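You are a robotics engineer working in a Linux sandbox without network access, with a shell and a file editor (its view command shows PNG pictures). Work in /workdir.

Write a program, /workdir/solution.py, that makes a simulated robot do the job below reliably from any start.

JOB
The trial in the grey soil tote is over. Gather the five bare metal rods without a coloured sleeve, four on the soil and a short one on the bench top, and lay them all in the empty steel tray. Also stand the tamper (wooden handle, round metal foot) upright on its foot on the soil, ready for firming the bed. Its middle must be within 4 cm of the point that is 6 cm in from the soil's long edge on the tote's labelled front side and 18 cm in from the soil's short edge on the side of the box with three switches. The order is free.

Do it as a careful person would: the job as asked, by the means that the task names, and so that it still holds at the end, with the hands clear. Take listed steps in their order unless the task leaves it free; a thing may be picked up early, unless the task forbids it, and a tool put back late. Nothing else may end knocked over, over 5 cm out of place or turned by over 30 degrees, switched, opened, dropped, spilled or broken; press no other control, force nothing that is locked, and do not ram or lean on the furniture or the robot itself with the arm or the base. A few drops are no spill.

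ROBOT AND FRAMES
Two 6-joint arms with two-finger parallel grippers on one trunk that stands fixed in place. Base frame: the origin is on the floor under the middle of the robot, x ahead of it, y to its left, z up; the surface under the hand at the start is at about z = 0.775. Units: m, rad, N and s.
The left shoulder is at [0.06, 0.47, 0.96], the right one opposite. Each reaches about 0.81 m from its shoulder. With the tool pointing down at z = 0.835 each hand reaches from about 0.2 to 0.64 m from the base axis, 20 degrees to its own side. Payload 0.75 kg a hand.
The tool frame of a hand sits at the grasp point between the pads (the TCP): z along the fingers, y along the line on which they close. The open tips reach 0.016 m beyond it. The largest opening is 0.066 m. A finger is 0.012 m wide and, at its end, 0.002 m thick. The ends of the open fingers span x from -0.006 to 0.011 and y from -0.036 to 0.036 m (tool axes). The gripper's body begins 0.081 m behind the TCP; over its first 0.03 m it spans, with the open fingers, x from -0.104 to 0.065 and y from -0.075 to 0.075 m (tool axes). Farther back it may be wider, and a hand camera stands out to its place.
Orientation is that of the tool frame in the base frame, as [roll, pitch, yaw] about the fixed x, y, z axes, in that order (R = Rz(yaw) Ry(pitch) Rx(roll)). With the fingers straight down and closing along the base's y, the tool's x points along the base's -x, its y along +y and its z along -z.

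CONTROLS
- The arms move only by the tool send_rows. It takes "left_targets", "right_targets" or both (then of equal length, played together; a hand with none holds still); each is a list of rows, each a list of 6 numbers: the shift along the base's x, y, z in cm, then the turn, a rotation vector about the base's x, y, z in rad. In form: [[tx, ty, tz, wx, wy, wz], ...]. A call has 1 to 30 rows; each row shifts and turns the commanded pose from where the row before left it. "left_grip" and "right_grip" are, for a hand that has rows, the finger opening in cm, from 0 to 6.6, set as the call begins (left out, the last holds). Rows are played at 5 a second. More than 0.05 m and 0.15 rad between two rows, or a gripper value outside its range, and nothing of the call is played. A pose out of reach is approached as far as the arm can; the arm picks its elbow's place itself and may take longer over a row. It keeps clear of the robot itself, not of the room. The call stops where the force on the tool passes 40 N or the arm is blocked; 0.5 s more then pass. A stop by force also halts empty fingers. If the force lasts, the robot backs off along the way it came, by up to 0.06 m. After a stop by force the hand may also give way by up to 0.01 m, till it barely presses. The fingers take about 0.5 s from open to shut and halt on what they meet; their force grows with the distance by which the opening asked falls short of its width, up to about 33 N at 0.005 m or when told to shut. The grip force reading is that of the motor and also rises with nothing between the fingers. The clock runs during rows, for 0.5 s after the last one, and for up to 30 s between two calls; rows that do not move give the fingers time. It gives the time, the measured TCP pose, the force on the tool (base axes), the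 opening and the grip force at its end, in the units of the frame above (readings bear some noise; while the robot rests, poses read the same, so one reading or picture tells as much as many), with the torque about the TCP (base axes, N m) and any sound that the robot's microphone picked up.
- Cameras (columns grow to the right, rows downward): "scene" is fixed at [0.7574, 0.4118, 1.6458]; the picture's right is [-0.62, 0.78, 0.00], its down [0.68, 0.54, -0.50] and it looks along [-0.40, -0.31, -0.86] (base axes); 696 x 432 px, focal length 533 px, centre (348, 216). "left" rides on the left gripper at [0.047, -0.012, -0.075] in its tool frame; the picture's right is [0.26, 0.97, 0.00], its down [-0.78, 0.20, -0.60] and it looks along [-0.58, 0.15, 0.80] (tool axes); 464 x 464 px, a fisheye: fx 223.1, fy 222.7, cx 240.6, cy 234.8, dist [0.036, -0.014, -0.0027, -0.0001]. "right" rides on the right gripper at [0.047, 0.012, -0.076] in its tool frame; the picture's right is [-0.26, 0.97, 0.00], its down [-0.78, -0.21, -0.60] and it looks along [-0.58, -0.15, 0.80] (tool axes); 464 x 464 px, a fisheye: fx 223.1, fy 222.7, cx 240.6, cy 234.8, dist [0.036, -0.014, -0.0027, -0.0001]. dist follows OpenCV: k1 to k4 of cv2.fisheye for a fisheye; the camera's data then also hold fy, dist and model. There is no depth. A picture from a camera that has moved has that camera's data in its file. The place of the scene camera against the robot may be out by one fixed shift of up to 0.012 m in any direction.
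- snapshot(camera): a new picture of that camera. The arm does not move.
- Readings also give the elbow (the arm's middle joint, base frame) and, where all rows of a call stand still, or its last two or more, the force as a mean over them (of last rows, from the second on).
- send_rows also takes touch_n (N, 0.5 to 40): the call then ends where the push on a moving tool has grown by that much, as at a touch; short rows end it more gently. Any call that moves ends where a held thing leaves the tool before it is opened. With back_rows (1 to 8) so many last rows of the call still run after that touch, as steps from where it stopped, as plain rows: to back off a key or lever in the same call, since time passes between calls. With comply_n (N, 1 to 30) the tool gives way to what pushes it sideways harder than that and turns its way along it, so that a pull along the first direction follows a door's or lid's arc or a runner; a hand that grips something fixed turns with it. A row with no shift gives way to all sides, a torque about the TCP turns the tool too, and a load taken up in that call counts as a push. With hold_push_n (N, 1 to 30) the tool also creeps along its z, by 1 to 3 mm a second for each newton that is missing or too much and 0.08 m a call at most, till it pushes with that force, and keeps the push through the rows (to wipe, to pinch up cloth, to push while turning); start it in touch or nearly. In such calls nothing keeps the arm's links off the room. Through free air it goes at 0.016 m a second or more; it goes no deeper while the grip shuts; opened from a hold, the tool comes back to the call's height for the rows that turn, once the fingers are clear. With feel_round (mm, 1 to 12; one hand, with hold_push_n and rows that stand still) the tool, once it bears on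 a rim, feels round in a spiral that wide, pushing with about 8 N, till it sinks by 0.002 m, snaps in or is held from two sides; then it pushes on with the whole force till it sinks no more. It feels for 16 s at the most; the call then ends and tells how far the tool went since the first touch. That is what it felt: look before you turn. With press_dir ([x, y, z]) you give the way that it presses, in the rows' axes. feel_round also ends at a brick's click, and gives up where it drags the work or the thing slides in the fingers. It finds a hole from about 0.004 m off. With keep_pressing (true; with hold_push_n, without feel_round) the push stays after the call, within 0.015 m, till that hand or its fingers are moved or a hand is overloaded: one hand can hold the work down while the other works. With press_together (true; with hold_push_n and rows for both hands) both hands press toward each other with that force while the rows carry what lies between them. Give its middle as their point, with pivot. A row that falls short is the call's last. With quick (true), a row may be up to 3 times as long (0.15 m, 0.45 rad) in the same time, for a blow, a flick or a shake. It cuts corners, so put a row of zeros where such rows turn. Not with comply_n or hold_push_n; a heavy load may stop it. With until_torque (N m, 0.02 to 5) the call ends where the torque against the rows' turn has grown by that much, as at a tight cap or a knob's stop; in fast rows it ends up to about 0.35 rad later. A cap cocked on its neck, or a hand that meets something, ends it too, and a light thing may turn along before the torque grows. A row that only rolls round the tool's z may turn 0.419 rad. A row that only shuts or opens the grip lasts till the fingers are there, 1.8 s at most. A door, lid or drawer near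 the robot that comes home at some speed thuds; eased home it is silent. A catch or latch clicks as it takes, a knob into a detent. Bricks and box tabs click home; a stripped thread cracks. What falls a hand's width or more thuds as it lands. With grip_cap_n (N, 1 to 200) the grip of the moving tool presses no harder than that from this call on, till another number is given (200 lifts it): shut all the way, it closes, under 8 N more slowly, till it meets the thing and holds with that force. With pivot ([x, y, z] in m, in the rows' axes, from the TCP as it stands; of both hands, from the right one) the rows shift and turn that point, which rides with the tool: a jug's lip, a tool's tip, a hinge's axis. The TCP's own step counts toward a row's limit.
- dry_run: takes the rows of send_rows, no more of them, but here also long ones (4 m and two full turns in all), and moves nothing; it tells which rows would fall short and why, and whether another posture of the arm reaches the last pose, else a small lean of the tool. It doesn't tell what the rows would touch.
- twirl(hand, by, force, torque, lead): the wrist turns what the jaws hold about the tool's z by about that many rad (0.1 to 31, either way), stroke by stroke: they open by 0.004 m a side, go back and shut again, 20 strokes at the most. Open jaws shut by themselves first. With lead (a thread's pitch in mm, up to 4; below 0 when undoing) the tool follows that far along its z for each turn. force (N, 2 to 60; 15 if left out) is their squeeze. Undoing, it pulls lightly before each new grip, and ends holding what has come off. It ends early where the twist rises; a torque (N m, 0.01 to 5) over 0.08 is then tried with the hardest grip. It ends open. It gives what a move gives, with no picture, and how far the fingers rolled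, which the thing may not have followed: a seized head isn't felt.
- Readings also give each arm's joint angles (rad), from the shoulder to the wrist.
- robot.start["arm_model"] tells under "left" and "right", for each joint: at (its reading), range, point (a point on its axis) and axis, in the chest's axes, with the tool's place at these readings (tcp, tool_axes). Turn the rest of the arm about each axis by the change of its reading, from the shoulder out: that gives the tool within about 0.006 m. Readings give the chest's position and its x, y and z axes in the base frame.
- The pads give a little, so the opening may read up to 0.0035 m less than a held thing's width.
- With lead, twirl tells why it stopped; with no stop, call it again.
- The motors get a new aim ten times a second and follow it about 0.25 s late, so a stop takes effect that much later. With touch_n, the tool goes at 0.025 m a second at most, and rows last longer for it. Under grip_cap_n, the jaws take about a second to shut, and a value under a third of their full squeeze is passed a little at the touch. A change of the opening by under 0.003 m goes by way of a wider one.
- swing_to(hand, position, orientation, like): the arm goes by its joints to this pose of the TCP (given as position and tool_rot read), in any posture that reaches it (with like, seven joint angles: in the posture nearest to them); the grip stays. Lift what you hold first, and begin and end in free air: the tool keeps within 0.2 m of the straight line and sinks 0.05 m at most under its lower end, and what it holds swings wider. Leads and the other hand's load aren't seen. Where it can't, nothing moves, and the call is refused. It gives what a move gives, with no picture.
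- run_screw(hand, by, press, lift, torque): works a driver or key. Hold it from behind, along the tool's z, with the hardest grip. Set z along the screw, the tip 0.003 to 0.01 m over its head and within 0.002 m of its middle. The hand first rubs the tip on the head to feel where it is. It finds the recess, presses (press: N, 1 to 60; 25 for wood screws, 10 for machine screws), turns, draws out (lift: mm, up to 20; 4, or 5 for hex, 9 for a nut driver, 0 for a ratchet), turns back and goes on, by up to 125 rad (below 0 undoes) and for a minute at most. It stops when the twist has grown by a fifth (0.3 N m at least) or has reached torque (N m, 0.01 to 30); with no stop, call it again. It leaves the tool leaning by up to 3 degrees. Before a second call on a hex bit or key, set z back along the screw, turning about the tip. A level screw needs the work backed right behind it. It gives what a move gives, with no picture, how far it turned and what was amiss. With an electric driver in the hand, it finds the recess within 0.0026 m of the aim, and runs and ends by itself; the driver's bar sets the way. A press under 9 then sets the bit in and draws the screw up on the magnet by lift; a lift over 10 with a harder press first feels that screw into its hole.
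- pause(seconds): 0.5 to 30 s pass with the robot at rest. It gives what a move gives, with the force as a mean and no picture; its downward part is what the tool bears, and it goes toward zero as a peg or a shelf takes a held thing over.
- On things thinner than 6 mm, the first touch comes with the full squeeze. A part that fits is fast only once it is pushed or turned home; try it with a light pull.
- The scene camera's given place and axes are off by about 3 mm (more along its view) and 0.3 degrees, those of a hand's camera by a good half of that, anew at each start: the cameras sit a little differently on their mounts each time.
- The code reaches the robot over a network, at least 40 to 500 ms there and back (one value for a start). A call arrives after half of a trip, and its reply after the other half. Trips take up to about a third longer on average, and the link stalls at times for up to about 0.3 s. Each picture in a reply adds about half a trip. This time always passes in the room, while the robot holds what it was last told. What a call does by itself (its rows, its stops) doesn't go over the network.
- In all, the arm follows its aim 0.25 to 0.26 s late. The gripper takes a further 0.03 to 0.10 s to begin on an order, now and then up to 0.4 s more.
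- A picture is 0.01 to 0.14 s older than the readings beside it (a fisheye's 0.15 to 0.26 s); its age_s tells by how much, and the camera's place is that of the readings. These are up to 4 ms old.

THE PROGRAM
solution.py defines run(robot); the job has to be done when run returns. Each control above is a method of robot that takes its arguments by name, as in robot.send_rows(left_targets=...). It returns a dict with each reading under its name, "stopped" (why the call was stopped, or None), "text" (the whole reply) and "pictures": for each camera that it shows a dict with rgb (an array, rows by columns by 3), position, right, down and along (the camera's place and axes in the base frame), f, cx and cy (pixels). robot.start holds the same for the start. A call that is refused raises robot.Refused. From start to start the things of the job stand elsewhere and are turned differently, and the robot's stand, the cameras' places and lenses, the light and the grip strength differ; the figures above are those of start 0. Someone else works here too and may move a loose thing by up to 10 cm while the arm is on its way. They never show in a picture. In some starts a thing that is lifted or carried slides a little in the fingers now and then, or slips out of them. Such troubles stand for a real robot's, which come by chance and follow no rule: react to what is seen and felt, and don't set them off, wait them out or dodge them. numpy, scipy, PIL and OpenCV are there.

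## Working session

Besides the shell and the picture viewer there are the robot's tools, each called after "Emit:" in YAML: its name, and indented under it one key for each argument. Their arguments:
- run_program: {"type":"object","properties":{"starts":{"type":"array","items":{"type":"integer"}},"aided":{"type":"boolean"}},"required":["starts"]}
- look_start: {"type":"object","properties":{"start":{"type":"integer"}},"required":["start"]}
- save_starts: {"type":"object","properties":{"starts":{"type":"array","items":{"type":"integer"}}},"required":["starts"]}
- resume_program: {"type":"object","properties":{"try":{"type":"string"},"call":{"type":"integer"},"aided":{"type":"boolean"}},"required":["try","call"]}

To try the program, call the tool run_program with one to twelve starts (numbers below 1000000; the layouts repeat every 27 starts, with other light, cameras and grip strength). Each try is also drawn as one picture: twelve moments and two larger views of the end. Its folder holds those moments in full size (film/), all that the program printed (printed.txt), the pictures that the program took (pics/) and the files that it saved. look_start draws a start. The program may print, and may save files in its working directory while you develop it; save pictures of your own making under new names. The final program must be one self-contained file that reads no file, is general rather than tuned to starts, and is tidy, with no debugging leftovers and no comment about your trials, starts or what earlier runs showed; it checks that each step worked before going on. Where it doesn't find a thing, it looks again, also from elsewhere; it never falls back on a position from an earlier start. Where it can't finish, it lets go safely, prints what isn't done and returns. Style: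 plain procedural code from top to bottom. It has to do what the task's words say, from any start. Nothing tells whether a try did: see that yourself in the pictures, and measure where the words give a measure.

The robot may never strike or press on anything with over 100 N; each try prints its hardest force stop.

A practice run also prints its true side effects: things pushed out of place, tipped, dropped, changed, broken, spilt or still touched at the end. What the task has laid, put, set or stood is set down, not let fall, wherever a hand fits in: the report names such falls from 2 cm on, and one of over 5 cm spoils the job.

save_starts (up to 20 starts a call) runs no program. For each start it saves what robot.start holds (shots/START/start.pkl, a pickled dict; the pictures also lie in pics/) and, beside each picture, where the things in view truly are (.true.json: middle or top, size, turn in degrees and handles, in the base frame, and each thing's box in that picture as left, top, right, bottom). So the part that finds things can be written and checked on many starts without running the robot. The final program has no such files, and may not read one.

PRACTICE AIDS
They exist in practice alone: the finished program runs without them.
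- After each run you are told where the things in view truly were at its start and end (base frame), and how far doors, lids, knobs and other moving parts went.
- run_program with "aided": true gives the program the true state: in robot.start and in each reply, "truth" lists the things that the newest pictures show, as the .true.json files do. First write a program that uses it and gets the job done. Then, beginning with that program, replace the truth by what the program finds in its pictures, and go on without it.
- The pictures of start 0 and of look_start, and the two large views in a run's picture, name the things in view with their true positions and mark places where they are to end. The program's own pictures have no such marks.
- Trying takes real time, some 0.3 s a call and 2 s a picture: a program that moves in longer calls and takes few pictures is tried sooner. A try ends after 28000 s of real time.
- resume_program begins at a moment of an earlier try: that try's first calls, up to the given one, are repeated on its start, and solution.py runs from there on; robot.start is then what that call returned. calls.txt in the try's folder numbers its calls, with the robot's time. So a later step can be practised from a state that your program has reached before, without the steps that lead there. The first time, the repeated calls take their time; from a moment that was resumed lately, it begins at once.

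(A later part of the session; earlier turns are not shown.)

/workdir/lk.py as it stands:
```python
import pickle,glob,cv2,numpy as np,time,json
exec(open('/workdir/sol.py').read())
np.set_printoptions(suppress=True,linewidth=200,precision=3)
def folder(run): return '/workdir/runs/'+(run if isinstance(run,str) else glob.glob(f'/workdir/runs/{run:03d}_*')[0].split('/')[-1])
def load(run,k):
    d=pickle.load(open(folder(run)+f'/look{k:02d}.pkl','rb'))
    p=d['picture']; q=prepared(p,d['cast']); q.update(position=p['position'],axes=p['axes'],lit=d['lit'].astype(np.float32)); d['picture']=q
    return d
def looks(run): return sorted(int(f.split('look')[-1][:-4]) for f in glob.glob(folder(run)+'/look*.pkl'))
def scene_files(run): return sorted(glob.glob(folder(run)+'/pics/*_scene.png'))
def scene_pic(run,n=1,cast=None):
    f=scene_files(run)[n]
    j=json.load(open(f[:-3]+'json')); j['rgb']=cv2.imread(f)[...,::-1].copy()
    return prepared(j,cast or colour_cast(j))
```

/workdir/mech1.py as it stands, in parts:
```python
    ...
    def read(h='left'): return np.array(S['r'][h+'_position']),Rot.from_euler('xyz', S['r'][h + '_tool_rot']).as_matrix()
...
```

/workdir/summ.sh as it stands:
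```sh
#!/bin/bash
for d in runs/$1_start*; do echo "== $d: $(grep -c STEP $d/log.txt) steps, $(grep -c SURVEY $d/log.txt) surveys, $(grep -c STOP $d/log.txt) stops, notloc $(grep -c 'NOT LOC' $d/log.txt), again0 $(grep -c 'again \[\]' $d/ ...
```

Emit:
run_program:
  starts: [32,33,34,35,36,37,38,39]
  aided: true

```text
start 32: the program ran to its end; ended at 302 s after 173 calls; force stops 1, the hardest at 40 N; side effects: tamper tipped; tamper was dropped, not set down; soil tamper was let fall 14 cm into its place; picture: runs/021_start32/film.png
truly, at the start (base frame, m): top metal rod middle [0.622, 0.256, 0.856], turned -87.0 degrees; steel tray top [0.327, 0.199, 0.778], turned -85.0 degrees; thick metal rod middle [0.625, 0.201, 0.857], turned -92.0 degrees; long metal rod middle [0.63, 0.14, 0.858], turned -86.0 degrees; bottom metal rod middle [0.626, 0.108, 0.857], turned -91.0 degrees; short metal rod middle [0.394, -0.067, 0.785], turned -90.0 degrees; soil tamper middle [0.264, -0.116, 0.842], turned -161.0 degrees; near soil patch top [0.605, 0.21, 0.848], turned -90.0 degrees; steel tray middle [0.327, 0.199, 0.787], turned -85.0 degrees
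truly, at the end (base frame, m): top metal rod middle [0.316, 0.29, 0.789], turned -85.0 degrees; steel tray top [0.329, 0.188, 0.778], turned -85.0 degrees; thick metal rod middle [0.333, 0.245, 0.791], turned 93.0 degrees; long metal rod middle [0.329, 0.191, 0.791], turned 94.0 degrees; bottom metal rod middle [0.334, 0.145, 0.789], turned 95.0 degrees; short metal rod middle [0.331, 0.099, 0.789], turned -85.0 degrees; soil tamper middle [0.59, 0.081, 0.87], turned 164.0 degrees; near soil patch top [0.605, 0.21, 0.848], turned -90.0 degrees
truly, parts that move: high spot switch turns from -18 (shut) to 18 (open) degrees: 18 at the start, 18 to 18 on the way, 18 at the end; light bar switch turns from -18 (shut) to 18 (open) degrees: 18 at the start, 18 to 18 on the way, 18 at the end
Not done: the tamper not stood at its place on the soil.

start 33: the program ran to its end; ended at 934 s after 515 calls; force stops 0; side effects: tamper tipped; tamper was dropped, not set down; soil tamper was let fall 7 cm into its place; picture: runs/021_start33/film.png
truly, at the start (base frame, m): top metal rod middle [0.672, 0.306, 0.856], turned -87.0 degrees; steel tray top [0.39, 0.246, 0.778], turned 170.0 degrees; thick metal rod middle [0.675, 0.251, 0.857], turned -92.0 degrees; long metal rod middle [0.68, 0.19, 0.858], turned -86.0 degrees; bottom metal rod middle [0.676, 0.158, 0.857], turned -91.0 degrees; short metal rod middle [0.444, -0.017, 0.785], turned -90.0 degrees; soil tamper middle [0.304, -0.095, 0.842], turned 76.0 degrees; near soil patch top [0.655, 0.26, 0.848], turned -90.0 degrees; steel tray middle [0.39, 0.246, 0.787], turned 170.0 degrees; sleeved rod middle [0.76, -0.47, 0.855], turned 60.0 degrees; sleeved rod middle [0.76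, -0.35, 0.855], turned -40.0 degrees
truly, at the end (base frame, m): top metal rod middle [0.297, 0.266, 0.789], turned -11.0 degrees; steel tray top [0.39, 0.246, 0.778], turned 170.0 degrees; thick metal rod middle [0.35, 0.254, 0.791], turned 168.0 degrees; long metal rod middle [0.454, 0.238, 0.791], turned 167.0 degrees; bottom metal rod middle [0.395, 0.247, 0.789], turned -12.0 degrees; short metal rod middle [0.511, 0.227, 0.789], turned 175.0 degrees; soil tamper middle [0.321, -0.202, 0.801], turned -11.0 degrees; near soil patch top [0.655, 0.26, 0.848], turned -90.0 degrees
truly, parts that move: high spot switch turns from -18 (shut) to 18 (open) degrees: 18 at the start, 18 to 18 on the way, 18 at the end; light bar switch turns from -18 (shut) to 18 (open) degrees: 18 at the start, 18 to 18 on the way, 18 at the end; low spot switch turns from -18 (shut) to 18 (open) degrees: 18 at the start, 18 to 18 on the way, 18 at the end
Not done: 1 of the rods not laid in the tray; the tamper not stood at its place on the soil.

start 34: the program ran to its end; ended at 479 s after 243 calls; force stops 0; side effects: none; picture: runs/021_start34/film.png
truly, at the start (base frame, m): top metal rod middle [0.622, 0.305, 0.856], turned -87.0 degrees; steel tray top [0.416, 0.216, 0.778], turned 95.0 degrees; thick metal rod middle [0.625, 0.251, 0.857], turned -92.0 degrees; long metal rod middle [0.631, 0.19, 0.858], turned -86.0 degrees; bottom metal rod middle [0.626, 0.157, 0.857], turned -91.0 degrees; short metal rod middle [0.394, -0.017, 0.785], turned -90.0 degrees; soil tamper middle [0.276, -0.104, 0.842], turned 160.0 degrees; near soil patch top [0.605, 0.26, 0.848], turned -90.0 degrees; steel tray middle [0.416, 0.216, 0.787], turned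 95.0 degrees
truly, at the end (base frame, m): top metal rod middle [0.418, 0.268, 0.789], turned -90.0 degrees; steel tray top [0.418, 0.209, 0.778], turned 95.0 degrees; thick metal rod middle [0.408, 0.32, 0.791], turned -84.0 degrees; long metal rod middle [0.426, 0.225, 0.791], turned -83.0 degrees; bottom metal rod middle [0.428, 0.193, 0.789], turned 87.0 degrees; short metal rod middle [0.425, 0.126, 0.789], turned -84.0 degrees; soil tamper middle [0.61, 0.256, 0.914], turned -5.0 degrees; near soil patch top [0.605, 0.26, 0.848], turned -90.0 degrees
truly, parts that move: high spot switch turns from -18 (shut) to 18 (open) degrees: 18 at the start, 18 to 18 on the way, 18 at the end; light bar switch turns from -18 (shut) to 18 (open) degrees: 18 at the start, 18 to 18 on the way, 18 at the end
Done: the rods lie in the tray and the tamper stands on the soil.

start 35: the program ran to its end; ended at 441 s after 265 calls; force stops 0; side effects: none; picture: runs/021_start35/film.png
truly, at the start (base frame, m): top metal rod middle [0.622, 0.256, 0.856], turned -87.0 degrees; steel tray top [0.406, 0.184, 0.778], turned -96.0 degrees; thick metal rod middle [0.625, 0.201, 0.857], turned -92.0 degrees; long metal rod middle [0.63, 0.14, 0.858], turned -86.0 degrees; bottom metal rod middle [0.626, 0.108, 0.857], turned -91.0 degrees; short metal rod middle [0.394, -0.067, 0.785], turned -90.0 degrees; soil tamper middle [0.305, -0.183, 0.842], turned 15.0 degrees; near soil patch top [0.605, 0.21, 0.848], turned -90.0 degrees; steel tray middle [0.406, 0.184, 0.787], turned -96.0 degrees
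truly, at the end (base frame, m): top metal rod middle [0.415, 0.27, 0.789], turned -98.0 degrees; steel tray top [0.409, 0.172, 0.778], turned -97.0 degrees; thick metal rod middle [0.41, 0.24, 0.791], turned -89.0 degrees; long metal rod middle [0.388, 0.18, 0.791], turned -104.0 degrees; bottom metal rod middle [0.406, 0.149, 0.789], turned 84.0 degrees; short metal rod middle [0.39, 0.041, 0.789], turned 80.0 degrees; soil tamper middle [0.608, 0.192, 0.914], turned 118.0 degrees; near soil patch top [0.605, 0.21, 0.848], turned -90.0 degrees
truly, parts that move: high spot switch turns from -18 (shut) to 18 (open) degrees: 18 at the start, 18 to 18 on the way, 18 at the end; light bar switch turns from -18 (shut) to 18 (open) degrees: 18 at the start, 18 to 18 on the way, 18 at the end
The load slipped out of the fingers.
Done: the rods lie in the tray and the tamper stands on the soil.

start 36: the program ran to its end; ended at 309 s after 177 calls; force stops 0; side effects: tamper was dropped, not set down; soil tamper was let fall 9 cm into its place; picture: runs/021_start36/film.png
truly, at the start (base frame, m): top metal rod middle [0.622, 0.306, 0.856], turned -87.0 degrees; steel tray top [0.37, 0.229, 0.778], turned -75.0 degrees; thick metal rod middle [0.625, 0.251, 0.857], turned -92.0 degrees; long metal rod middle [0.63, 0.19, 0.858], turned -86.0 degrees; bottom metal rod middle [0.626, 0.158, 0.857], turned -91.0 degrees; short metal rod middle [0.394, -0.017, 0.785], turned -90.0 degrees; soil tamper middle [0.303, -0.141, 0.842], turned -105.0 degrees; near soil patch top [0.605, 0.26, 0.848], turned -90.0 degrees; steel tray middle [0.37, 0.229, 0.787], turned -75.0 degrees; soil probe middle [0.61, 0.6, 0.785], turned 0.0 degrees
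truly, at the end (base frame, m): top metal rod middle [0.342, 0.325, 0.789], turned -84.0 degrees; steel tray top [0.37, 0.225, 0.778], turned -75.0 degrees; thick metal rod middle [0.352, 0.283, 0.791], turned -76.0 degrees; long metal rod middle [0.376, 0.226, 0.791], turned 103.0 degrees; bottom metal rod middle [0.381, 0.19, 0.789], turned -75.0 degrees; short metal rod middle [0.389, 0.148, 0.789], turned -74.0 degrees; soil tamper middle [0.606, 0.265, 0.914], turned -73.0 degrees; near soil patch top [0.605, 0.26, 0.848], turned -90.0 degrees
truly, parts that move: high spot switch turns from -18 (shut) to 18 (open) degrees: 18 at the start, 18 to 18 on the way, 18 at the end; light bar switch turns from -18 (shut) to 18 (open) degrees: 18 at the start, 18 to 18 on the way, 18 at the end
Done: the rods lie in the tray and the tamper stands on the soil.

start 37: the program ran to its end; ended at 506 s after 289 calls; force stops 3, the hardest at 40 N; side effects: tamper tipped; tamper was dropped, not set down; soil tamper was let fall 14 cm into its place; picture: runs/021_start37/film.png
truly, at the start (base frame, m): top metal rod middle [0.622, 0.255, 0.856], turned -87.0 degrees; steel tray top [0.343, 0.174, 0.778], turned -7.0 degrees; thick metal rod middle [0.625, 0.201, 0.857], turned -92.0 degrees; long metal rod middle [0.63, 0.14, 0.858], turned -86.0 degrees; bottom metal rod middle [0.626, 0.107, 0.857], turned -91.0 degrees; short metal rod middle [0.394, -0.064, 0.785], turned -90.0 degrees; soil tamper middle [0.374, -0.17, 0.842], turned 180.0 degrees; near soil patch top [0.605, 0.21, 0.848], turned -90.0 degrees; steel tray middle [0.343, 0.174, 0.787], turned -7.0 degrees
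truly, at the end (base frame, m): top metal rod middle [0.26, 0.194, 0.789], turned -2.0 degrees; steel tray top [0.372, 0.169, 0.778], turned -9.0 degrees; thick metal rod middle [0.466, 0.175, 0.79], turned 39.0 degrees; long metal rod middle [0.488, 0.175, 0.805], turned -17.0 degrees; bottom metal rod middle [0.296, 0.18, 0.789], turned -10.0 degrees; short metal rod middle [0.389, -0.405, 0.785], turned 88.0 degrees; soil tamper middle [0.516, -0.015, 0.801], turned 51.0 degrees; near soil patch top [0.605, 0.21, 0.848], turned -90.0 degrees
truly, parts that move: high spot switch turns from -18 (shut) to 18 (open) degrees: 18 at the start, 18 to 18 on the way, 18 at the end; light bar switch turns from -18 (shut) to 18 (open) degrees: 18 at the start, 18 to 18 on the way, 18 at the end
Not done: 1 of the rods not laid in the tray; the tamper not stood at its place on the soil.

start 38: the program ran to its end; ended at 653 s after 353 calls; force stops 0; side effects: none; picture: runs/021_start38/film.png
truly, at the start (base frame, m): top metal rod middle [0.622, 0.255, 0.856], turned -87.0 degrees; steel tray top [0.325, 0.285, 0.778], turned 101.0 degrees; thick metal rod middle [0.625, 0.201, 0.857], turned -92.0 degrees; long metal rod middle [0.63, 0.14, 0.858], turned -86.0 degrees; bottom metal rod middle [0.626, 0.107, 0.857], turned -91.0 degrees; short metal rod middle [0.394, -0.067, 0.785], turned -90.0 degrees; soil tamper middle [0.39, -0.13, 0.842], turned -1.0 degrees; near soil patch top [0.605, 0.21, 0.848], turned -90.0 degrees; steel tray middle [0.325, 0.285, 0.787], turned 101.0 degrees
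truly, at the end (base frame, m): top metal rod middle [0.344, 0.292, 0.789], turned 91.0 degrees; steel tray top [0.332, 0.265, 0.778], turned 101.0 degrees; thick metal rod middle [0.316, 0.365, 0.791], turned 98.0 degrees; long metal rod middle [0.332, 0.317, 0.791], turned 92.0 degrees; bottom metal rod middle [0.331, 0.237, 0.789], turned -83.0 degrees; short metal rod middle [0.353, 0.197, 0.789], turned -80.0 degrees; soil tamper middle [0.607, 0.21, 0.914], turned 97.0 degrees; near soil patch top [0.605, 0.21, 0.848], turned -90.0 degrees; steel tray middle [0.332, 0.265, 0.787], turned 101.0 degrees
truly, parts that move: high spot switch turns from -18 (shut) to 18 (open) degrees: 18 at the start, 18 to 18 on the way, 18 at the end; light bar switch turns from -18 (shut) to 18 (open) degrees: 18 at the start, 18 to 18 on the way, 18 at the end
Done: the rods lie in the tray and the tamper stands on the soil.

start 39: the program ran to its end; ended at 462 s after 235 calls; force stops 1, the hardest at 40 N; side effects: none; picture: runs/021_start39/film.png
truly, at the start (base frame, m): top metal rod middle [0.622, 0.256, 0.856], turned -87.0 degrees; steel tray top [0.379, 0.192, 0.778], turned 92.0 degrees; thick metal rod middle [0.625, 0.201, 0.857], turned -92.0 degrees; long metal rod middle [0.63, 0.14, 0.858], turned -86.0 degrees; bottom metal rod middle [0.626, 0.108, 0.857], turned -91.0 degrees; short metal rod middle [0.394, -0.067, 0.785], turned -90.0 degrees; soil tamper middle [0.397, -0.137, 0.842], turned -85.0 degrees; near soil patch top [0.605, 0.21, 0.848], turned -90.0 degrees; steel tray middle [0.379, 0.192, 0.787], turned 92.0 degrees
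truly, at the end (base frame, m): top metal rod middle [0.376, 0.282, 0.789], turned -85.0 degrees; steel tray top [0.385, 0.162, 0.778], turned 92.0 degrees; thick metal rod middle [0.379, 0.223, 0.791], turned 90.0 degrees; long metal rod middle [0.386, 0.174, 0.791], turned -88.0 degrees; bottom metal rod middle [0.387, 0.131, 0.789], turned -84.0 degrees; short metal rod middle [0.384, 0.08, 0.789], turned -87.0 degrees; soil tamper middle [0.608, 0.203, 0.915], turned -58.0 degrees; near soil patch top [0.605, 0.21, 0.848], turned -90.0 degrees
truly, parts that move: high spot switch turns from -18 (shut) to 18 (open) degrees: 18 at the start, 18 to 18 on the way, 18 at the end; light bar switch turns from -18 (shut) to 18 (open) degrees: 18 at the start, 18 to 18 on the way, 18 at the end
Done: the rods lie in the tray and the tamper stands on the soil.
```

```bash
cd /workdir && ./summ.sh 021; for s in 32 33 34 35 36 37 38 39; do echo "=== $s"; grep -n "DROP\|STEP\|SURVEY\|TRUE steel tray\|   tamper (" runs/021_start$s/log.txt | cut -c1-140 | awk 'NR<=45'; done | head -230
```

```text
== runs/021_start32: 7 steps, 2 surveys, 1 stops, notloc 0, again0 0,    tote [0.737 0.085 0.002] 0.49 Not done: the tamper not stood at its place on the soil. 
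86:DROP rod
87:   83.8 l n2 [ 363  187 1001] [ 4 -1 -5] L0.487 F [ 14 -10   0] g65.8   ['heard: thud']
112:  104.0 l n2 [362 194 800] [ 0 -1  0] L0.416 F [0 0 0] g24.4  STOP row 1 (left hand): the force on the tool passed its limit a 
295:DROP tamper
296:  296.6 l n2 [ 603  201 1038] [-27   0  36] L0.550 F [ 2 -1  6] g66.1   ['heard: thud']
== runs/021_start33: 16 steps, 11 surveys, 0 stops, notloc 8, again0 0,    tote [0.795 0.152 0.   ] 0.86 Not done: 1 of the rods not laid in the tray; the tamper not stood at its place on the soil. 
87:DROP rod
386:DROP tamper
== runs/021_start34: 9 steps, 5 surveys, 0 stops, notloc 2, again0 0,    tote [0.742 0.158 0.002] 0.51 
40:DROP rod
41:   36.2 l n1 [ 459  232 1014] [ 5  1 -4] L0.546 F [ 2 -1 -5] g65.9   ['heard: thud']
314:DROP tamper
== runs/021_start35: 11 steps, 6 surveys, 1 stops, notloc 4, again0 1,    tote [0.741 0.087 0.   ] 0.39 The load slipped out of the fingers. 
133:DROP rod
326:DROP tamper
327:  309.6 l n2 [ 477   26 1025] [-45 -13  53] L0.494 F [ 0 -2 -9] g65.9   ['heard: thud']
397:  383.6 l n15 [434  72 978] [-57   0  32] L0.483 F [ 4 -4  5] g0.0  STOP row 11 (left hand): the held thing left the tool; the comma 
== runs/021_start36: 7 steps, 2 surveys, 0 stops, notloc 0, again0 0,    tote [0.742 0.14  0.   ] 0.52 
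37:DROP rod
305:DROP tamper
306:  304.1 l n2 [ 611  255 1012] [-39   0  40] L0.514 F [-18   7  -4] g65.8   ['heard: thud']
== runs/021_start37: 12 steps, 8 surveys, 3 stops, notloc 0, again0 0,    tote [ 0.74   0.068 -0.005] 0.6 Not done: 1 of the rods not laid in the tray; the tamper not stood at its place on the soil. 
137:DROP rod
363:DROP tamper
364:  378.0 l n2 [ 472  -53 1034] [-71   0  58] L0.528 F [ 16 -14  -2] g66.0   ['heard: thud']
391:  400.3 l n3 [442 176 839] [-63   2   3] L0.467 F [ 6 -3  4] g28.8  STOP row 3 (left hand): the force on the tool passed its limit a 
418:  425.0 l n3 [439 175 841] [-60   1  20] L0.412 F [-3  2  3] g29.0  STOP row 3 (left hand): the force on the tool passed its limit a 
421:  428.8 l n3 [439 175 841] [-60   1  20] L0.412 F [-1  0  2] g29.0  STOP row 3 (left hand): the force on the tool passed its limit a 
== runs/021_start38: 13 steps, 6 surveys, 0 stops, notloc 7, again0 1,    tote [0.735 0.103 0.008] 0.45 
39:DROP rod
40:   31.7 l n2 [584 266 967] [ 6 -5 11] L0.562 F [ 26 -12   2] g65.8   ['heard: thud']
251:DROP tamper
== runs/021_start39: 8 steps, 3 surveys, 1 stops, notloc 2, again0 0,    tote [0.744 0.097 0.   ] 0.5 
208:  237.4 l n2 [395 -63 798] [-180   21   -6] L0.563 F [-6  9  0] g14.7  STOP row 1 (left hand): the force on the tool passed its limit a 
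217:DROP rod
218:  246.7 l n2 [397   4 898] [-132   12    8] L0.548 F [ 13 -18   1] g66.0   ['heard: thud']
251:DROP tamper
252:  280.9 l n2 [ 501   14 1054] [-61   0  46] L0.551 F [ 15 -14   2] g66.2   ['heard: thud']
=== 32
7:          TRUE steel tray [327. 199. 787. -85.   0.]
13:   tamper ([ 256. -133.  775.] [0. 0. 1.]) 0.775 0.79
20:STEP left (617 249 6 L130 w13 s0.97 ny g0.848) [ 0.62   0.25   0.868  0.101 -0.09   0.3  ] 0.16
57:          TRUE steel tray [329. 192. 787. -85.   0.]
64:STEP left (621 193 -1 L128 w12 s0.92 yy g0.848) [ 0.617  0.193  0.865 -3.162  0.09  -0.45 ] 0.48
86:DROP rod
90:SURVEY
94:   tamper ([ 256. -133.  775.] [0. 0. 1.]) 0.775 0.78
100:STEP left (351 187 177 L125 w0 s0.86 yy g0.778) [ 0.356  0.187  0.794 -0.052 -0.    -0.   ] 0.02
114:          TRUE steel tray [329. 189. 787. -85.   0.]
147:STEP left (626 131 3 L152 w14 s0.98 ny g0.848) [ 0.614  0.131  0.864 -3.081  0.09  -0.6  ] 0.82
189:STEP left (622 100 -2 L136 w14 s0.99 ny g0.848) [ 0.622  0.1    0.865 -3.17   0.18  -0.65 ] 1.2
229:STEP left (386 -80 0 L112 w13 s0.97 yy g0.775) [ 0.396 -0.078  0.796  0.002 -0.27   0.35 ] 0.72
272:STEP left tamper [ 0.257 -0.138  0.873 -1.258  0.     0.6  ] 0.18
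275:   tamper ([ 256. -130.  775.] [0. 0. 1.]) 0.775 0.83
295:DROP tamper
298:SURVEY
303:   tamper ([587. 141. 885.] [-0.   -0.99 -0.16]) 0.848 0.78
=== 33
7:          TRUE steel tray [390. 246. 787. 170.   0.]
13:   tamper ([304. -96. 775.] [0. 0. 1.]) 0.775 0.78
20:STEP left (674 307 2 L130 w14 s1.00 ny g0.848) [ 0.671  0.306  0.865 -3.111 -0.09  -0.55 ] 0.66
59:          TRUE steel tray [387. 247. 787. 170.   0.]
66:STEP left (679 255 -4 L132 w13 s0.98 yy g0.848) [ 0.675  0.255  0.865 -3.203 -0.09  -0.55 ] 0.68
87:DROP rod
91:SURVEY
97:   tamper ([304. -96. 775.] [0. 0. 1.]) 0.775 0.79
103:STEP left (684 191 5 L152 w17 s0.98 ny g0.848) [ 0.679  0.19   0.862 -3.049 -0.    -0.75 ] 1.51
174:SURVEY
180:   tamper ([304. -96. 775.] [0. 0. 1.]) 0.775 0.78
187:STEP left (669 257 -2 L128 w13 s0.97 ny g0.848) [ 0.666  0.258  0.864 -3.177 -0.    -0.5  ] 0.59
235:STEP left (679 145 12 L140 w15 s1.00 ny g0.848) [ 0.671  0.144  0.866 -2.934  0.27  -0.6  ] 2.67
284:STEP left (794 207 -168 L156 w14 s1.00 yy g0.848) [ 0.76   0.204  0.87   0.214 -0.45   0.85 ] 4.53
327:STEP left (446 -16 -0 L116 w14 s0.99 yy g0.775) [ 0.456 -0.015  0.796 -0.005 -0.18   0.35 ] 0.38
362:          TRUE steel tray [382. 248. 787. 170.   0.]
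369:STEP left tamper [ 0.306 -0.1    0.873 -1.163  0.     0.6  ] 0.18
372:   tamper ([304. -98. 775.] [0. 0. 1.]) 0.775 0.84
386:DROP tamper
389:SURVEY
394:   tamper ([ 342. -232.  775.] [0. 0. 1.]) 0.775 0.34
399:   tamper ([847.  37. 885.] [-0.93  0.33 -0.16]) 0.848 0.25
403:   tamper ([600. 241. 885.] [ 0.99 -0.05 -0.16]) 0.848 0.15
407:   tamper ([587.  96. 775.] [0. 0. 1.]) 0.775 0.12
412:   tamper ([931. 420. 885.] [-0.96 -0.24 -0.16]) 0.848 0.18
419:   tamper ([ 329. -134.  812.] [ 0.17 -0.97 -0.16]) 0.775 0.48
421:STEP right tamper [ 0.347 -0.233  0.791 -1.4    0.    -0.3  ] 5.31
424:   tamper ([ 289. -134.  812.] [ 0.22 -0.96 -0.16]) 0.775 0.42
425:SURVEY
429:   tamper ([969. 128. 885.] [ 0.09  0.98 -0.16]) 0.848 0.39
435:   tamper ([718.  96. 848.] [0. 0. 1.]) 0.848 0.23
440:   tamper ([603. 253. 885.] [ 0.97 -0.17 -0.16]) 0.848 0.17
445:   tamper ([609. 115. 885.] [ 0.99 -0.05 -0.16]) 0.848 0.1
450:   tamper ([841. 257. 848.] [0. 0. 1.]) 0.848 0.17
456:   tamper ([ 252. -291.  812.] [ 0.91  0.38 -0.16]) 0.775 0.3
461:   tamper ([ 353. -291.  775.] [0. 0. 1.]) 0.775 0.36
465:   tamper ([ 310. -140.  812.] [ 0.22 -0.96 -0.16]) 0.775 0.42
471:   tamper ([633. 639. 775.] [0. 0. 1.]) 0.775 0.26
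472:STEP left (503 228 78 L125 w0 s0.91 yy g0.778) [ 0.5    0.223  0.797 -1.78   0.27  -0.15 ] 1.4
479:SURVEY
483:   tamper ([966. 292. 885.] [ 0.14 -0.98 -0.16]) 0.848 0.34
489:   tamper ([709.  95. 848.] [0. 0. 1.]) 0.848 0.24
494:   tamper ([382. 331. 812.] [-0.03  0.99 -0.16]) 0.775 0.21
499:   tamper ([588. 106. 775.] [0. 0. 1.]) 0.775 0.1
504:   tamper ([926. 420. 885.] [-0.97 -0.19 -0.16]) 0.848 0.19
=== 34
7:          TRUE steel tray [416. 216. 787.  95.   0.]
13:   tamper ([271. -94. 775.] [0. 0. 1.]) 0.775 0.78
20:STEP left (622 317 2 L130 w13 s1.00 ny g0.848) [ 0.625  0.317  0.866  0.039 -0.     0.25 ] 0.07
40:DROP rod
44:SURVEY
49:   tamper ([271. -94. 775.] [0. 0. 1.]) 0.775 0.77
56:STEP left (626 265 -4 L132 w12 s0.97 ny g0.848) [ 0.628  0.265  0.867 -0.067 -0.     0.35 ] 0.21
102:STEP left (452 208 9 L125 w0 s0.74 yy g0.778) [ 0.458  0.209  0.797  0.165 -0.     0.35 ] 0.16
115:          TRUE steel tray [418. 212. 787.  95.   0.]
141:          TRUE steel tray [418. 215. 787.  95.   0.]
148:STEP left (632 201 5 L150 w15 s1.00 ny g0.848) [ 0.62   0.201  0.865 -3.055  0.09  -0.4  ] 0.44
195:STEP left (626 169 -1 L138 w14 s1.00 ny g0.848) [ 0.619  0.17   0.865 -3.157  0.09  -0.5  ] 0.5
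236:          TRUE steel tray [419. 209. 787.  95.   0.]
245:SURVEY
250:   tamper ([271. -94. 775.] [0. 0. 1.]) 0.775 0.77
253:STEP left (392 -7 0 L112 w13 s0.97 yy g0.775) [ 0.403 -0.006  0.795  0.002 -0.09   0.3  ] 0.26
295:STEP left tamper [ 0.272 -0.099  0.873 -1.214  0.     0.5  ] 0.12
298:   tamper ([273. -97. 775.] [0. 0. 1.]) 0.775 0.85
314:DROP tamper
317:SURVEY
322:   tamper ([383. -22. 812.] [ 0.79 -0.6  -0.16]) 0.775 0.64
324:STEP right tamper [ 0.451 -0.072  0.798 -0.65   0.3   -0.2  ] 6.17
328:   tamper ([382. -19. 812.] [ 0.76 -0.64 -0.16]) 0.775 0.75
360:   tamper ([317.  -9. 775.] [0. 0. 1.]) 0.775 0.55
361:SURVEY
366:   tamper ([328. -19. 775.] [0. 0. 1.]) 0.775 0.79
368:STEP left tamper [ 0.33  -0.023  0.872 -1.069  0.     0.4  ] 0.09
371:   tamper ([329. -22. 775.] [0. 0. 1.]) 0.775 0.86
404:   tamper ([609. 271. 848.] [0. 0. 1.]) 0.848 0.89
405:SURVEY
411:   tamper ([611. 269. 848.] [0. 0. 1.]) 0.848 0.87
=== 35
7:          TRUE steel tray [406. 184. 787. -96.   0.]
13:   tamper ([ 297. -199.  775.] [0. 0. 1.]) 0.775 0.81
20:STEP left (621 253 7 L132 w12 s0.99 ny g0.848) [ 0.623  0.254  0.868  0.124 -0.09   0.3  ] 0.16
58:          TRUE steel tray [406. 176. 787. -95.   0.]
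66:STEP left (625 196 -1 L128 w11 s0.96 yy g0.848) [ 0.621  0.196  0.865 -3.156  0.09  -0.45 ] 0.48
99:          TRUE steel tray [404. 169. 787. -95.   0.]
107:STEP left (629 135 3 L150 w14 s0.99 ny g0.848) [ 0.616  0.134  0.864 -3.083  0.09  -0.6  ] 0.75
133:DROP rod
136:SURVEY
143:   tamper ([ 297. -199.  775.] [0. 0. 1.]) 0.775 0.82
153:STEP left (416 156 177 L125 w0 s0.77 yy g0.778) [ 0.42   0.156  0.795 -0.052 -0.     0.05 ] 0.02
201:STEP left (626 106 -2 L138 w14 s0.99 ny g0.848) [ 0.622  0.106  0.864 -3.169  0.09  -0.65 ] 1.07
205:SURVEY
209:   tamper ([ 297. -199.  775.] [0. 0. 1.]) 0.775 0.81
213:STEP left (626 105 -2 L138 w14 s0.99 ny g0.848) [ 0.618  0.107  0.867 -3.169  0.27  -0.5  ] 3.28
259:STEP left (389 -75 1 L112 w12 s0.95 yy g0.775) [ 0.399 -0.072  0.796  0.023 -0.27   0.35 ] 0.7
300:          TRUE steel tray [402. 172. 787. -95.   0.]
308:STEP left tamper [ 0.3   -0.203  0.876 -0.781  0.     1.1  ] 0.86
311:   tamper ([ 300. -185.  775.] [0. 0. 1.]) 0.775 0.79
326:DROP tamper
329:SURVEY
335:   tamper ([430. -32. 812.] [-0.03 -0.99 -0.16]) 0.775 0.65
337:STEP right tamper [ 0.427 -0.133  0.791 -1.6    0.    -0.2  ] 6.39
341:   tamper ([438. -26. 812.] [-0.13 -0.98 -0.16]) 0.775 0.72
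374:   tamper ([254. -12. 775.] [0. 0. 1.]) 0.775 0.54
375:SURVEY
379:   tamper ([262. -40. 775.] [0. 0. 1.]) 0.775 0.79
381:STEP left tamper [ 0.263 -0.045  0.873 -1.493 -0.     0.6  ] 0.33
384:   tamper ([267. -30. 775.] [0. 0. 1.]) 0.775 0.8
403:SURVEY
408:   tamper ([498. 251. 775.] [0. 0. 1.]) 0.775 0.74
410:STEP left tamper [ 0.502  0.25   0.873 -0.164  0.     0.5  ] 0.37
413:   tamper ([446. 106. 812.] [ 0.31  0.94 -0.16]) 0.775 0.68
417:   tamper ([436. 107. 812.] [ 0.43  0.89 -0.16]) 0.775 0.64
425:          TRUE steel tray [405. 170. 787. -95.   0.]
433:          TRUE steel tray [409. 172. 787. -97.   0.]
459:   tamper ([605. 165. 848.] [0. 0. 1.]) 0.848 0.55
460:SURVEY
466:   tamper ([610. 186. 848.] [0. 0. 1.]) 0.848 0.88
=== 36
7:          TRUE steel tray [370. 229. 787. -75.   0.]
14:   tamper ([ 299. -152.  775.] [0. 0. 1.]) 0.775 0.85
21:STEP left (622 301 5 L128 w14 s0.99 ny g0.848) [ 0.625  0.301  0.866  0.086 -0.     0.25 ] 0.07
37:DROP rod
41:SURVEY
47:   tamper ([ 299. -152.  775.] [0. 0. 1.]) 0.775 0.85
54:STEP left (630 286 12 L132 w14 s0.99 yy g0.848) [ 0.632  0.287  0.868  0.205 -0.09   0.35 ] 0.31
104:STEP left (624 246 -2 L132 w13 s0.90 ny g0.848) [ 0.627  0.247  0.868 -0.042 -0.09   0.3  ] 0.19
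143:          TRUE steel tray [371. 226. 787. -75.   0.]
150:STEP left (631 184 4 L146 w15 s0.99 ny g0.848) [ 0.619  0.184  0.865 -3.076  0.09  -0.45 ] 0.47
190:          TRUE steel tray [369. 230. 787. -75.   0.]
199:STEP left (626 152 -1 L136 w15 s0.99 ny g0.848) [ 0.618  0.153  0.865 -3.164  0.09  -0.5  ] 0.54
236:          TRUE steel tray [371. 224. 787. -75.   0.]
246:STEP left (390 -25 1 L112 w13 s0.98 yy g0.775) [ 0.402 -0.024  0.794  0.02  -0.09   0.25 ] 0.24
284:STEP left tamper [ 0.301 -0.157  0.874 -1.204  0.     0.7  ] 0.26
287:   tamper ([ 301. -152.  775.] [0. 0. 1.]) 0.775 0.81
305:DROP tamper
308:SURVEY
313:   tamper ([606. 260. 848.] [0. 0. 1.]) 0.848 0.73
=== 37
7:          TRUE steel tray [343. 174. 787.  -7.   0.]
13:   tamper ([ 364. -211.  775.] [0. 0. 1.]) 0.775 0.86
20:STEP left (619 233 7 L132 w13 s0.99 ny g0.848) [ 0.621  0.234  0.868  0.117 -0.09   0.3  ] 0.22
61:          TRUE steel tray [350. 172. 787.  -7.   0.]
69:STEP left (623 175 -2 L128 w12 s0.96 yy g0.848) [ 0.619  0.175  0.864 -3.183 -0.    -0.45 ] 0.44
107:          TRUE steel tray [346. 174. 787.  -7.   0.]
114:STEP left (626 112 2 L148 w14 s0.97 ny g0.848) [ 0.615  0.112  0.865 -3.11   0.09  -0.55 ] 0.61
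137:DROP rod
141:SURVEY
145:   tamper ([ 364. -211.  775.] [0. 0. 1.]) 0.775 0.86
184:STEP left (628 81 0 L148 w17 s0.98 ny g0.848) [ 0.616  0.081  0.864 -3.134  0.09  -0.6  ] 0.95
231:STEP left (391 -8 -117 L88 w13 s0.97 ny g0.775) [ 0.397  0.004  0.791 -2.042 -0.     0.   ] 0.04
326:STEP left (384 -91 -0 L116 w15 s0.99 yy g0.775) [ 0.394 -0.089  0.796 -0.006 -0.18   0.4  ] 0.46
335:SURVEY
341:   tamper ([ 364. -211.  775.] [0. 0. 1.]) 0.775 0.86
344:STEP left tamper [ 0.365 -0.216  0.875 -1.45  -0.     1.   ] 0.89
347:   tamper ([ 365. -203.  775.] [0. 0. 1.]) 0.775 0.77
363:DROP tamper
367:SURVEY
374:   tamper ([ 509. -115.  812.] [ 0.02  0.99 -0.16]) 0.775 0.71
377:STEP left (431 175 117 L125 w0 s0.76 yy g0.778) [ 0.433  0.171  0.794 -1.1   -0.    -0.   ] 0.01
399:SURVEY
404:   tamper ([ 506. -114.  812.] [ 0.05  0.99 -0.16]) 0.775 0.72
407:STEP left (428 177 123 L125 w0 s0.73 yy g0.778) [ 0.43   0.174  0.796 -0.995 -0.     0.25 ] 2.14
424:SURVEY
429:   tamper ([ 509. -115.  812.] [ 0.02  0.99 -0.16]) 0.775 0.71
432:STEP left (428 173 120 L125 w0 s0.75 yy g0.778) [ 0.429  0.171  0.794 -1.047 -0.    -0.3  ] 4.15
451:          TRUE steel tray [357. 172. 787.  -8.   0.]
453:SURVEY
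459:   tamper ([ 509. -115.  812.] [ 0.02  0.99 -0.16]) 0.775 0.72
462:STEP left (446 161 126 L125 w0 s0.75 yy g0.778) [ 0.448  0.156  0.796 -0.942  0.18  -0.05 ] 6.33
477:          TRUE steel tray [365. 171. 787.  -8.   0.]
481:SURVEY
487:   tamper ([ 506. -114.  812.] [ 0.05  0.99 -0.16]) 0.775 0.71
490:STEP left (450 160 126 L125 w0 s0.73 yy g0.778) [ 0.452  0.157  0.797 -0.942 -0.     0.3  ] 4.11
506:          TRUE steel tray [372. 168. 787.  -9.   0.]
509:SURVEY
514:   tamper ([ 506. -114.  812.] [ 0.05  0.99 -0.16]) 0.775 0.72
=== 38
7:          TRUE steel tray [325. 285. 787. 101.   0.]
13:   tamper ([ 380. -126.  775.] [0. 0. 1.]) 0.775 0.84
20:STEP left (616 259 2 L128 w13 s0.99 ny g0.848) [ 0.619  0.259  0.867  0.04  -0.     0.3  ] 0.11
39:DROP rod
43:SURVEY
48:   tamper ([ 380. -126.  775.] [0. 0. 1.]) 0.775 0.84
55:STEP left (621 250 2 L136 w13 s0.99 ny g0.848) [ 0.623  0.251  0.868  0.032 -0.09   0.35 ] 0.37
98:STEP left (616 208 -3 L128 w12 s0.93 ny g0.848) [ 0.623  0.209  0.868 -0.057 -0.09   0.35 ] 0.35
134:          TRUE steel tray [325. 281. 787. 101.   0.]
142:STEP left (626 144 5 L144 w16 s1.00 ny g0.848) [ 0.618  0.144  0.864 -3.053  0.09  -0.6  ] 0.68
187:STEP left (621 112 -1 L136 w13 s0.99 ny g0.848) [ 0.616  0.113  0.864 -3.154  0.09  -0.65 ] 0.89
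231:STEP left tamper [ 0.383 -0.13   0.874 -0.928  0.     0.8  ] 0.49
234:   tamper ([ 384. -133.  775.] [0. 0. 1.]) 0.775 0.84
251:DROP tamper
254:SURVEY
259:   tamper ([ 508. -141.  812.] [-0.79 -0.59 -0.16]) 0.775 0.38
264:   tamper ([619. 360. 848.] [0. 0. 1.]) 0.848 0.15
271:   tamper ([817. 325. 848.] [0. 0. 1.]) 0.848 0.08
274:   tamper ([537. -32. 885.] [ 0.12  0.98 -0.16]) 0.848 0.13
281:   tamper ([784. 201. 848.] [0. 0. 1.]) 0.848 0.2
288:   tamper ([ 403. -154.  812.] [ 0.45 -0.88 -0.16]) 0.775 0.66
292:STEP left (411 -4 3 L78 w10 s0.90 yn g0.775) [ 0.441 -0.002  0.795  0.058 -0.09   0.35 ] 0.22
298:SURVEY
303:   tamper ([ 508. -141.  812.] [-0.79 -0.59 -0.16]) 0.775 0.38
311:   tamper ([706.  90. 848.] [0. 0. 1.]) 0.848 0.13
319:   tamper ([789. 321. 885.] [ 0.94  0.29 -0.16]) 0.848 0.14
322:   tamper ([553.  62. 848.] [0. 0. 1.]) 0.848 0.13
327:   tamper ([817. 370. 885.] [-0.98 -0.11 -0.16]) 0.848 0.18
336:   tamper ([ 408. -153.  812.] [ 0.43 -0.89 -0.16]) 0.775 0.71
340:STEP left (317 287 12 L125 w0 s0.83 yy g0.778) [ 0.322  0.288  0.794  0.209 -0.     0.   ] 0.02
355:          TRUE steel tray [328. 274. 787. 101.   0.]
387:STEP left (389 -65 1 L114 w13 s0.96 yy g0.775) [ 0.399 -0.062  0.796  0.013 -0.27   0.35 ] 0.64
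436:STEP right tamper [ 0.451 -0.243  0.791 -1.125  0.    -0.3  ] 6.01
```

```bash
cd /workdir && python3 - <<'E'
exec(open('/workdir/lk.py').read())
ims=[]
for s in (32,33,37,38):
    fs=scene_files('021_start%d'%s); k={32:-1,33:-1,37:-1,38:4}[s]
    im=cv2.imread(fs[k]); ims.append(cv2.resize(im[20:400,60:600],None,fx=1.5,fy=1.5))
cv2.imwrite('v/a.png',np.vstack([np.hstack(ims[:2]),np.hstack(ims[2:])]))
E
```

```text
(no output)
```

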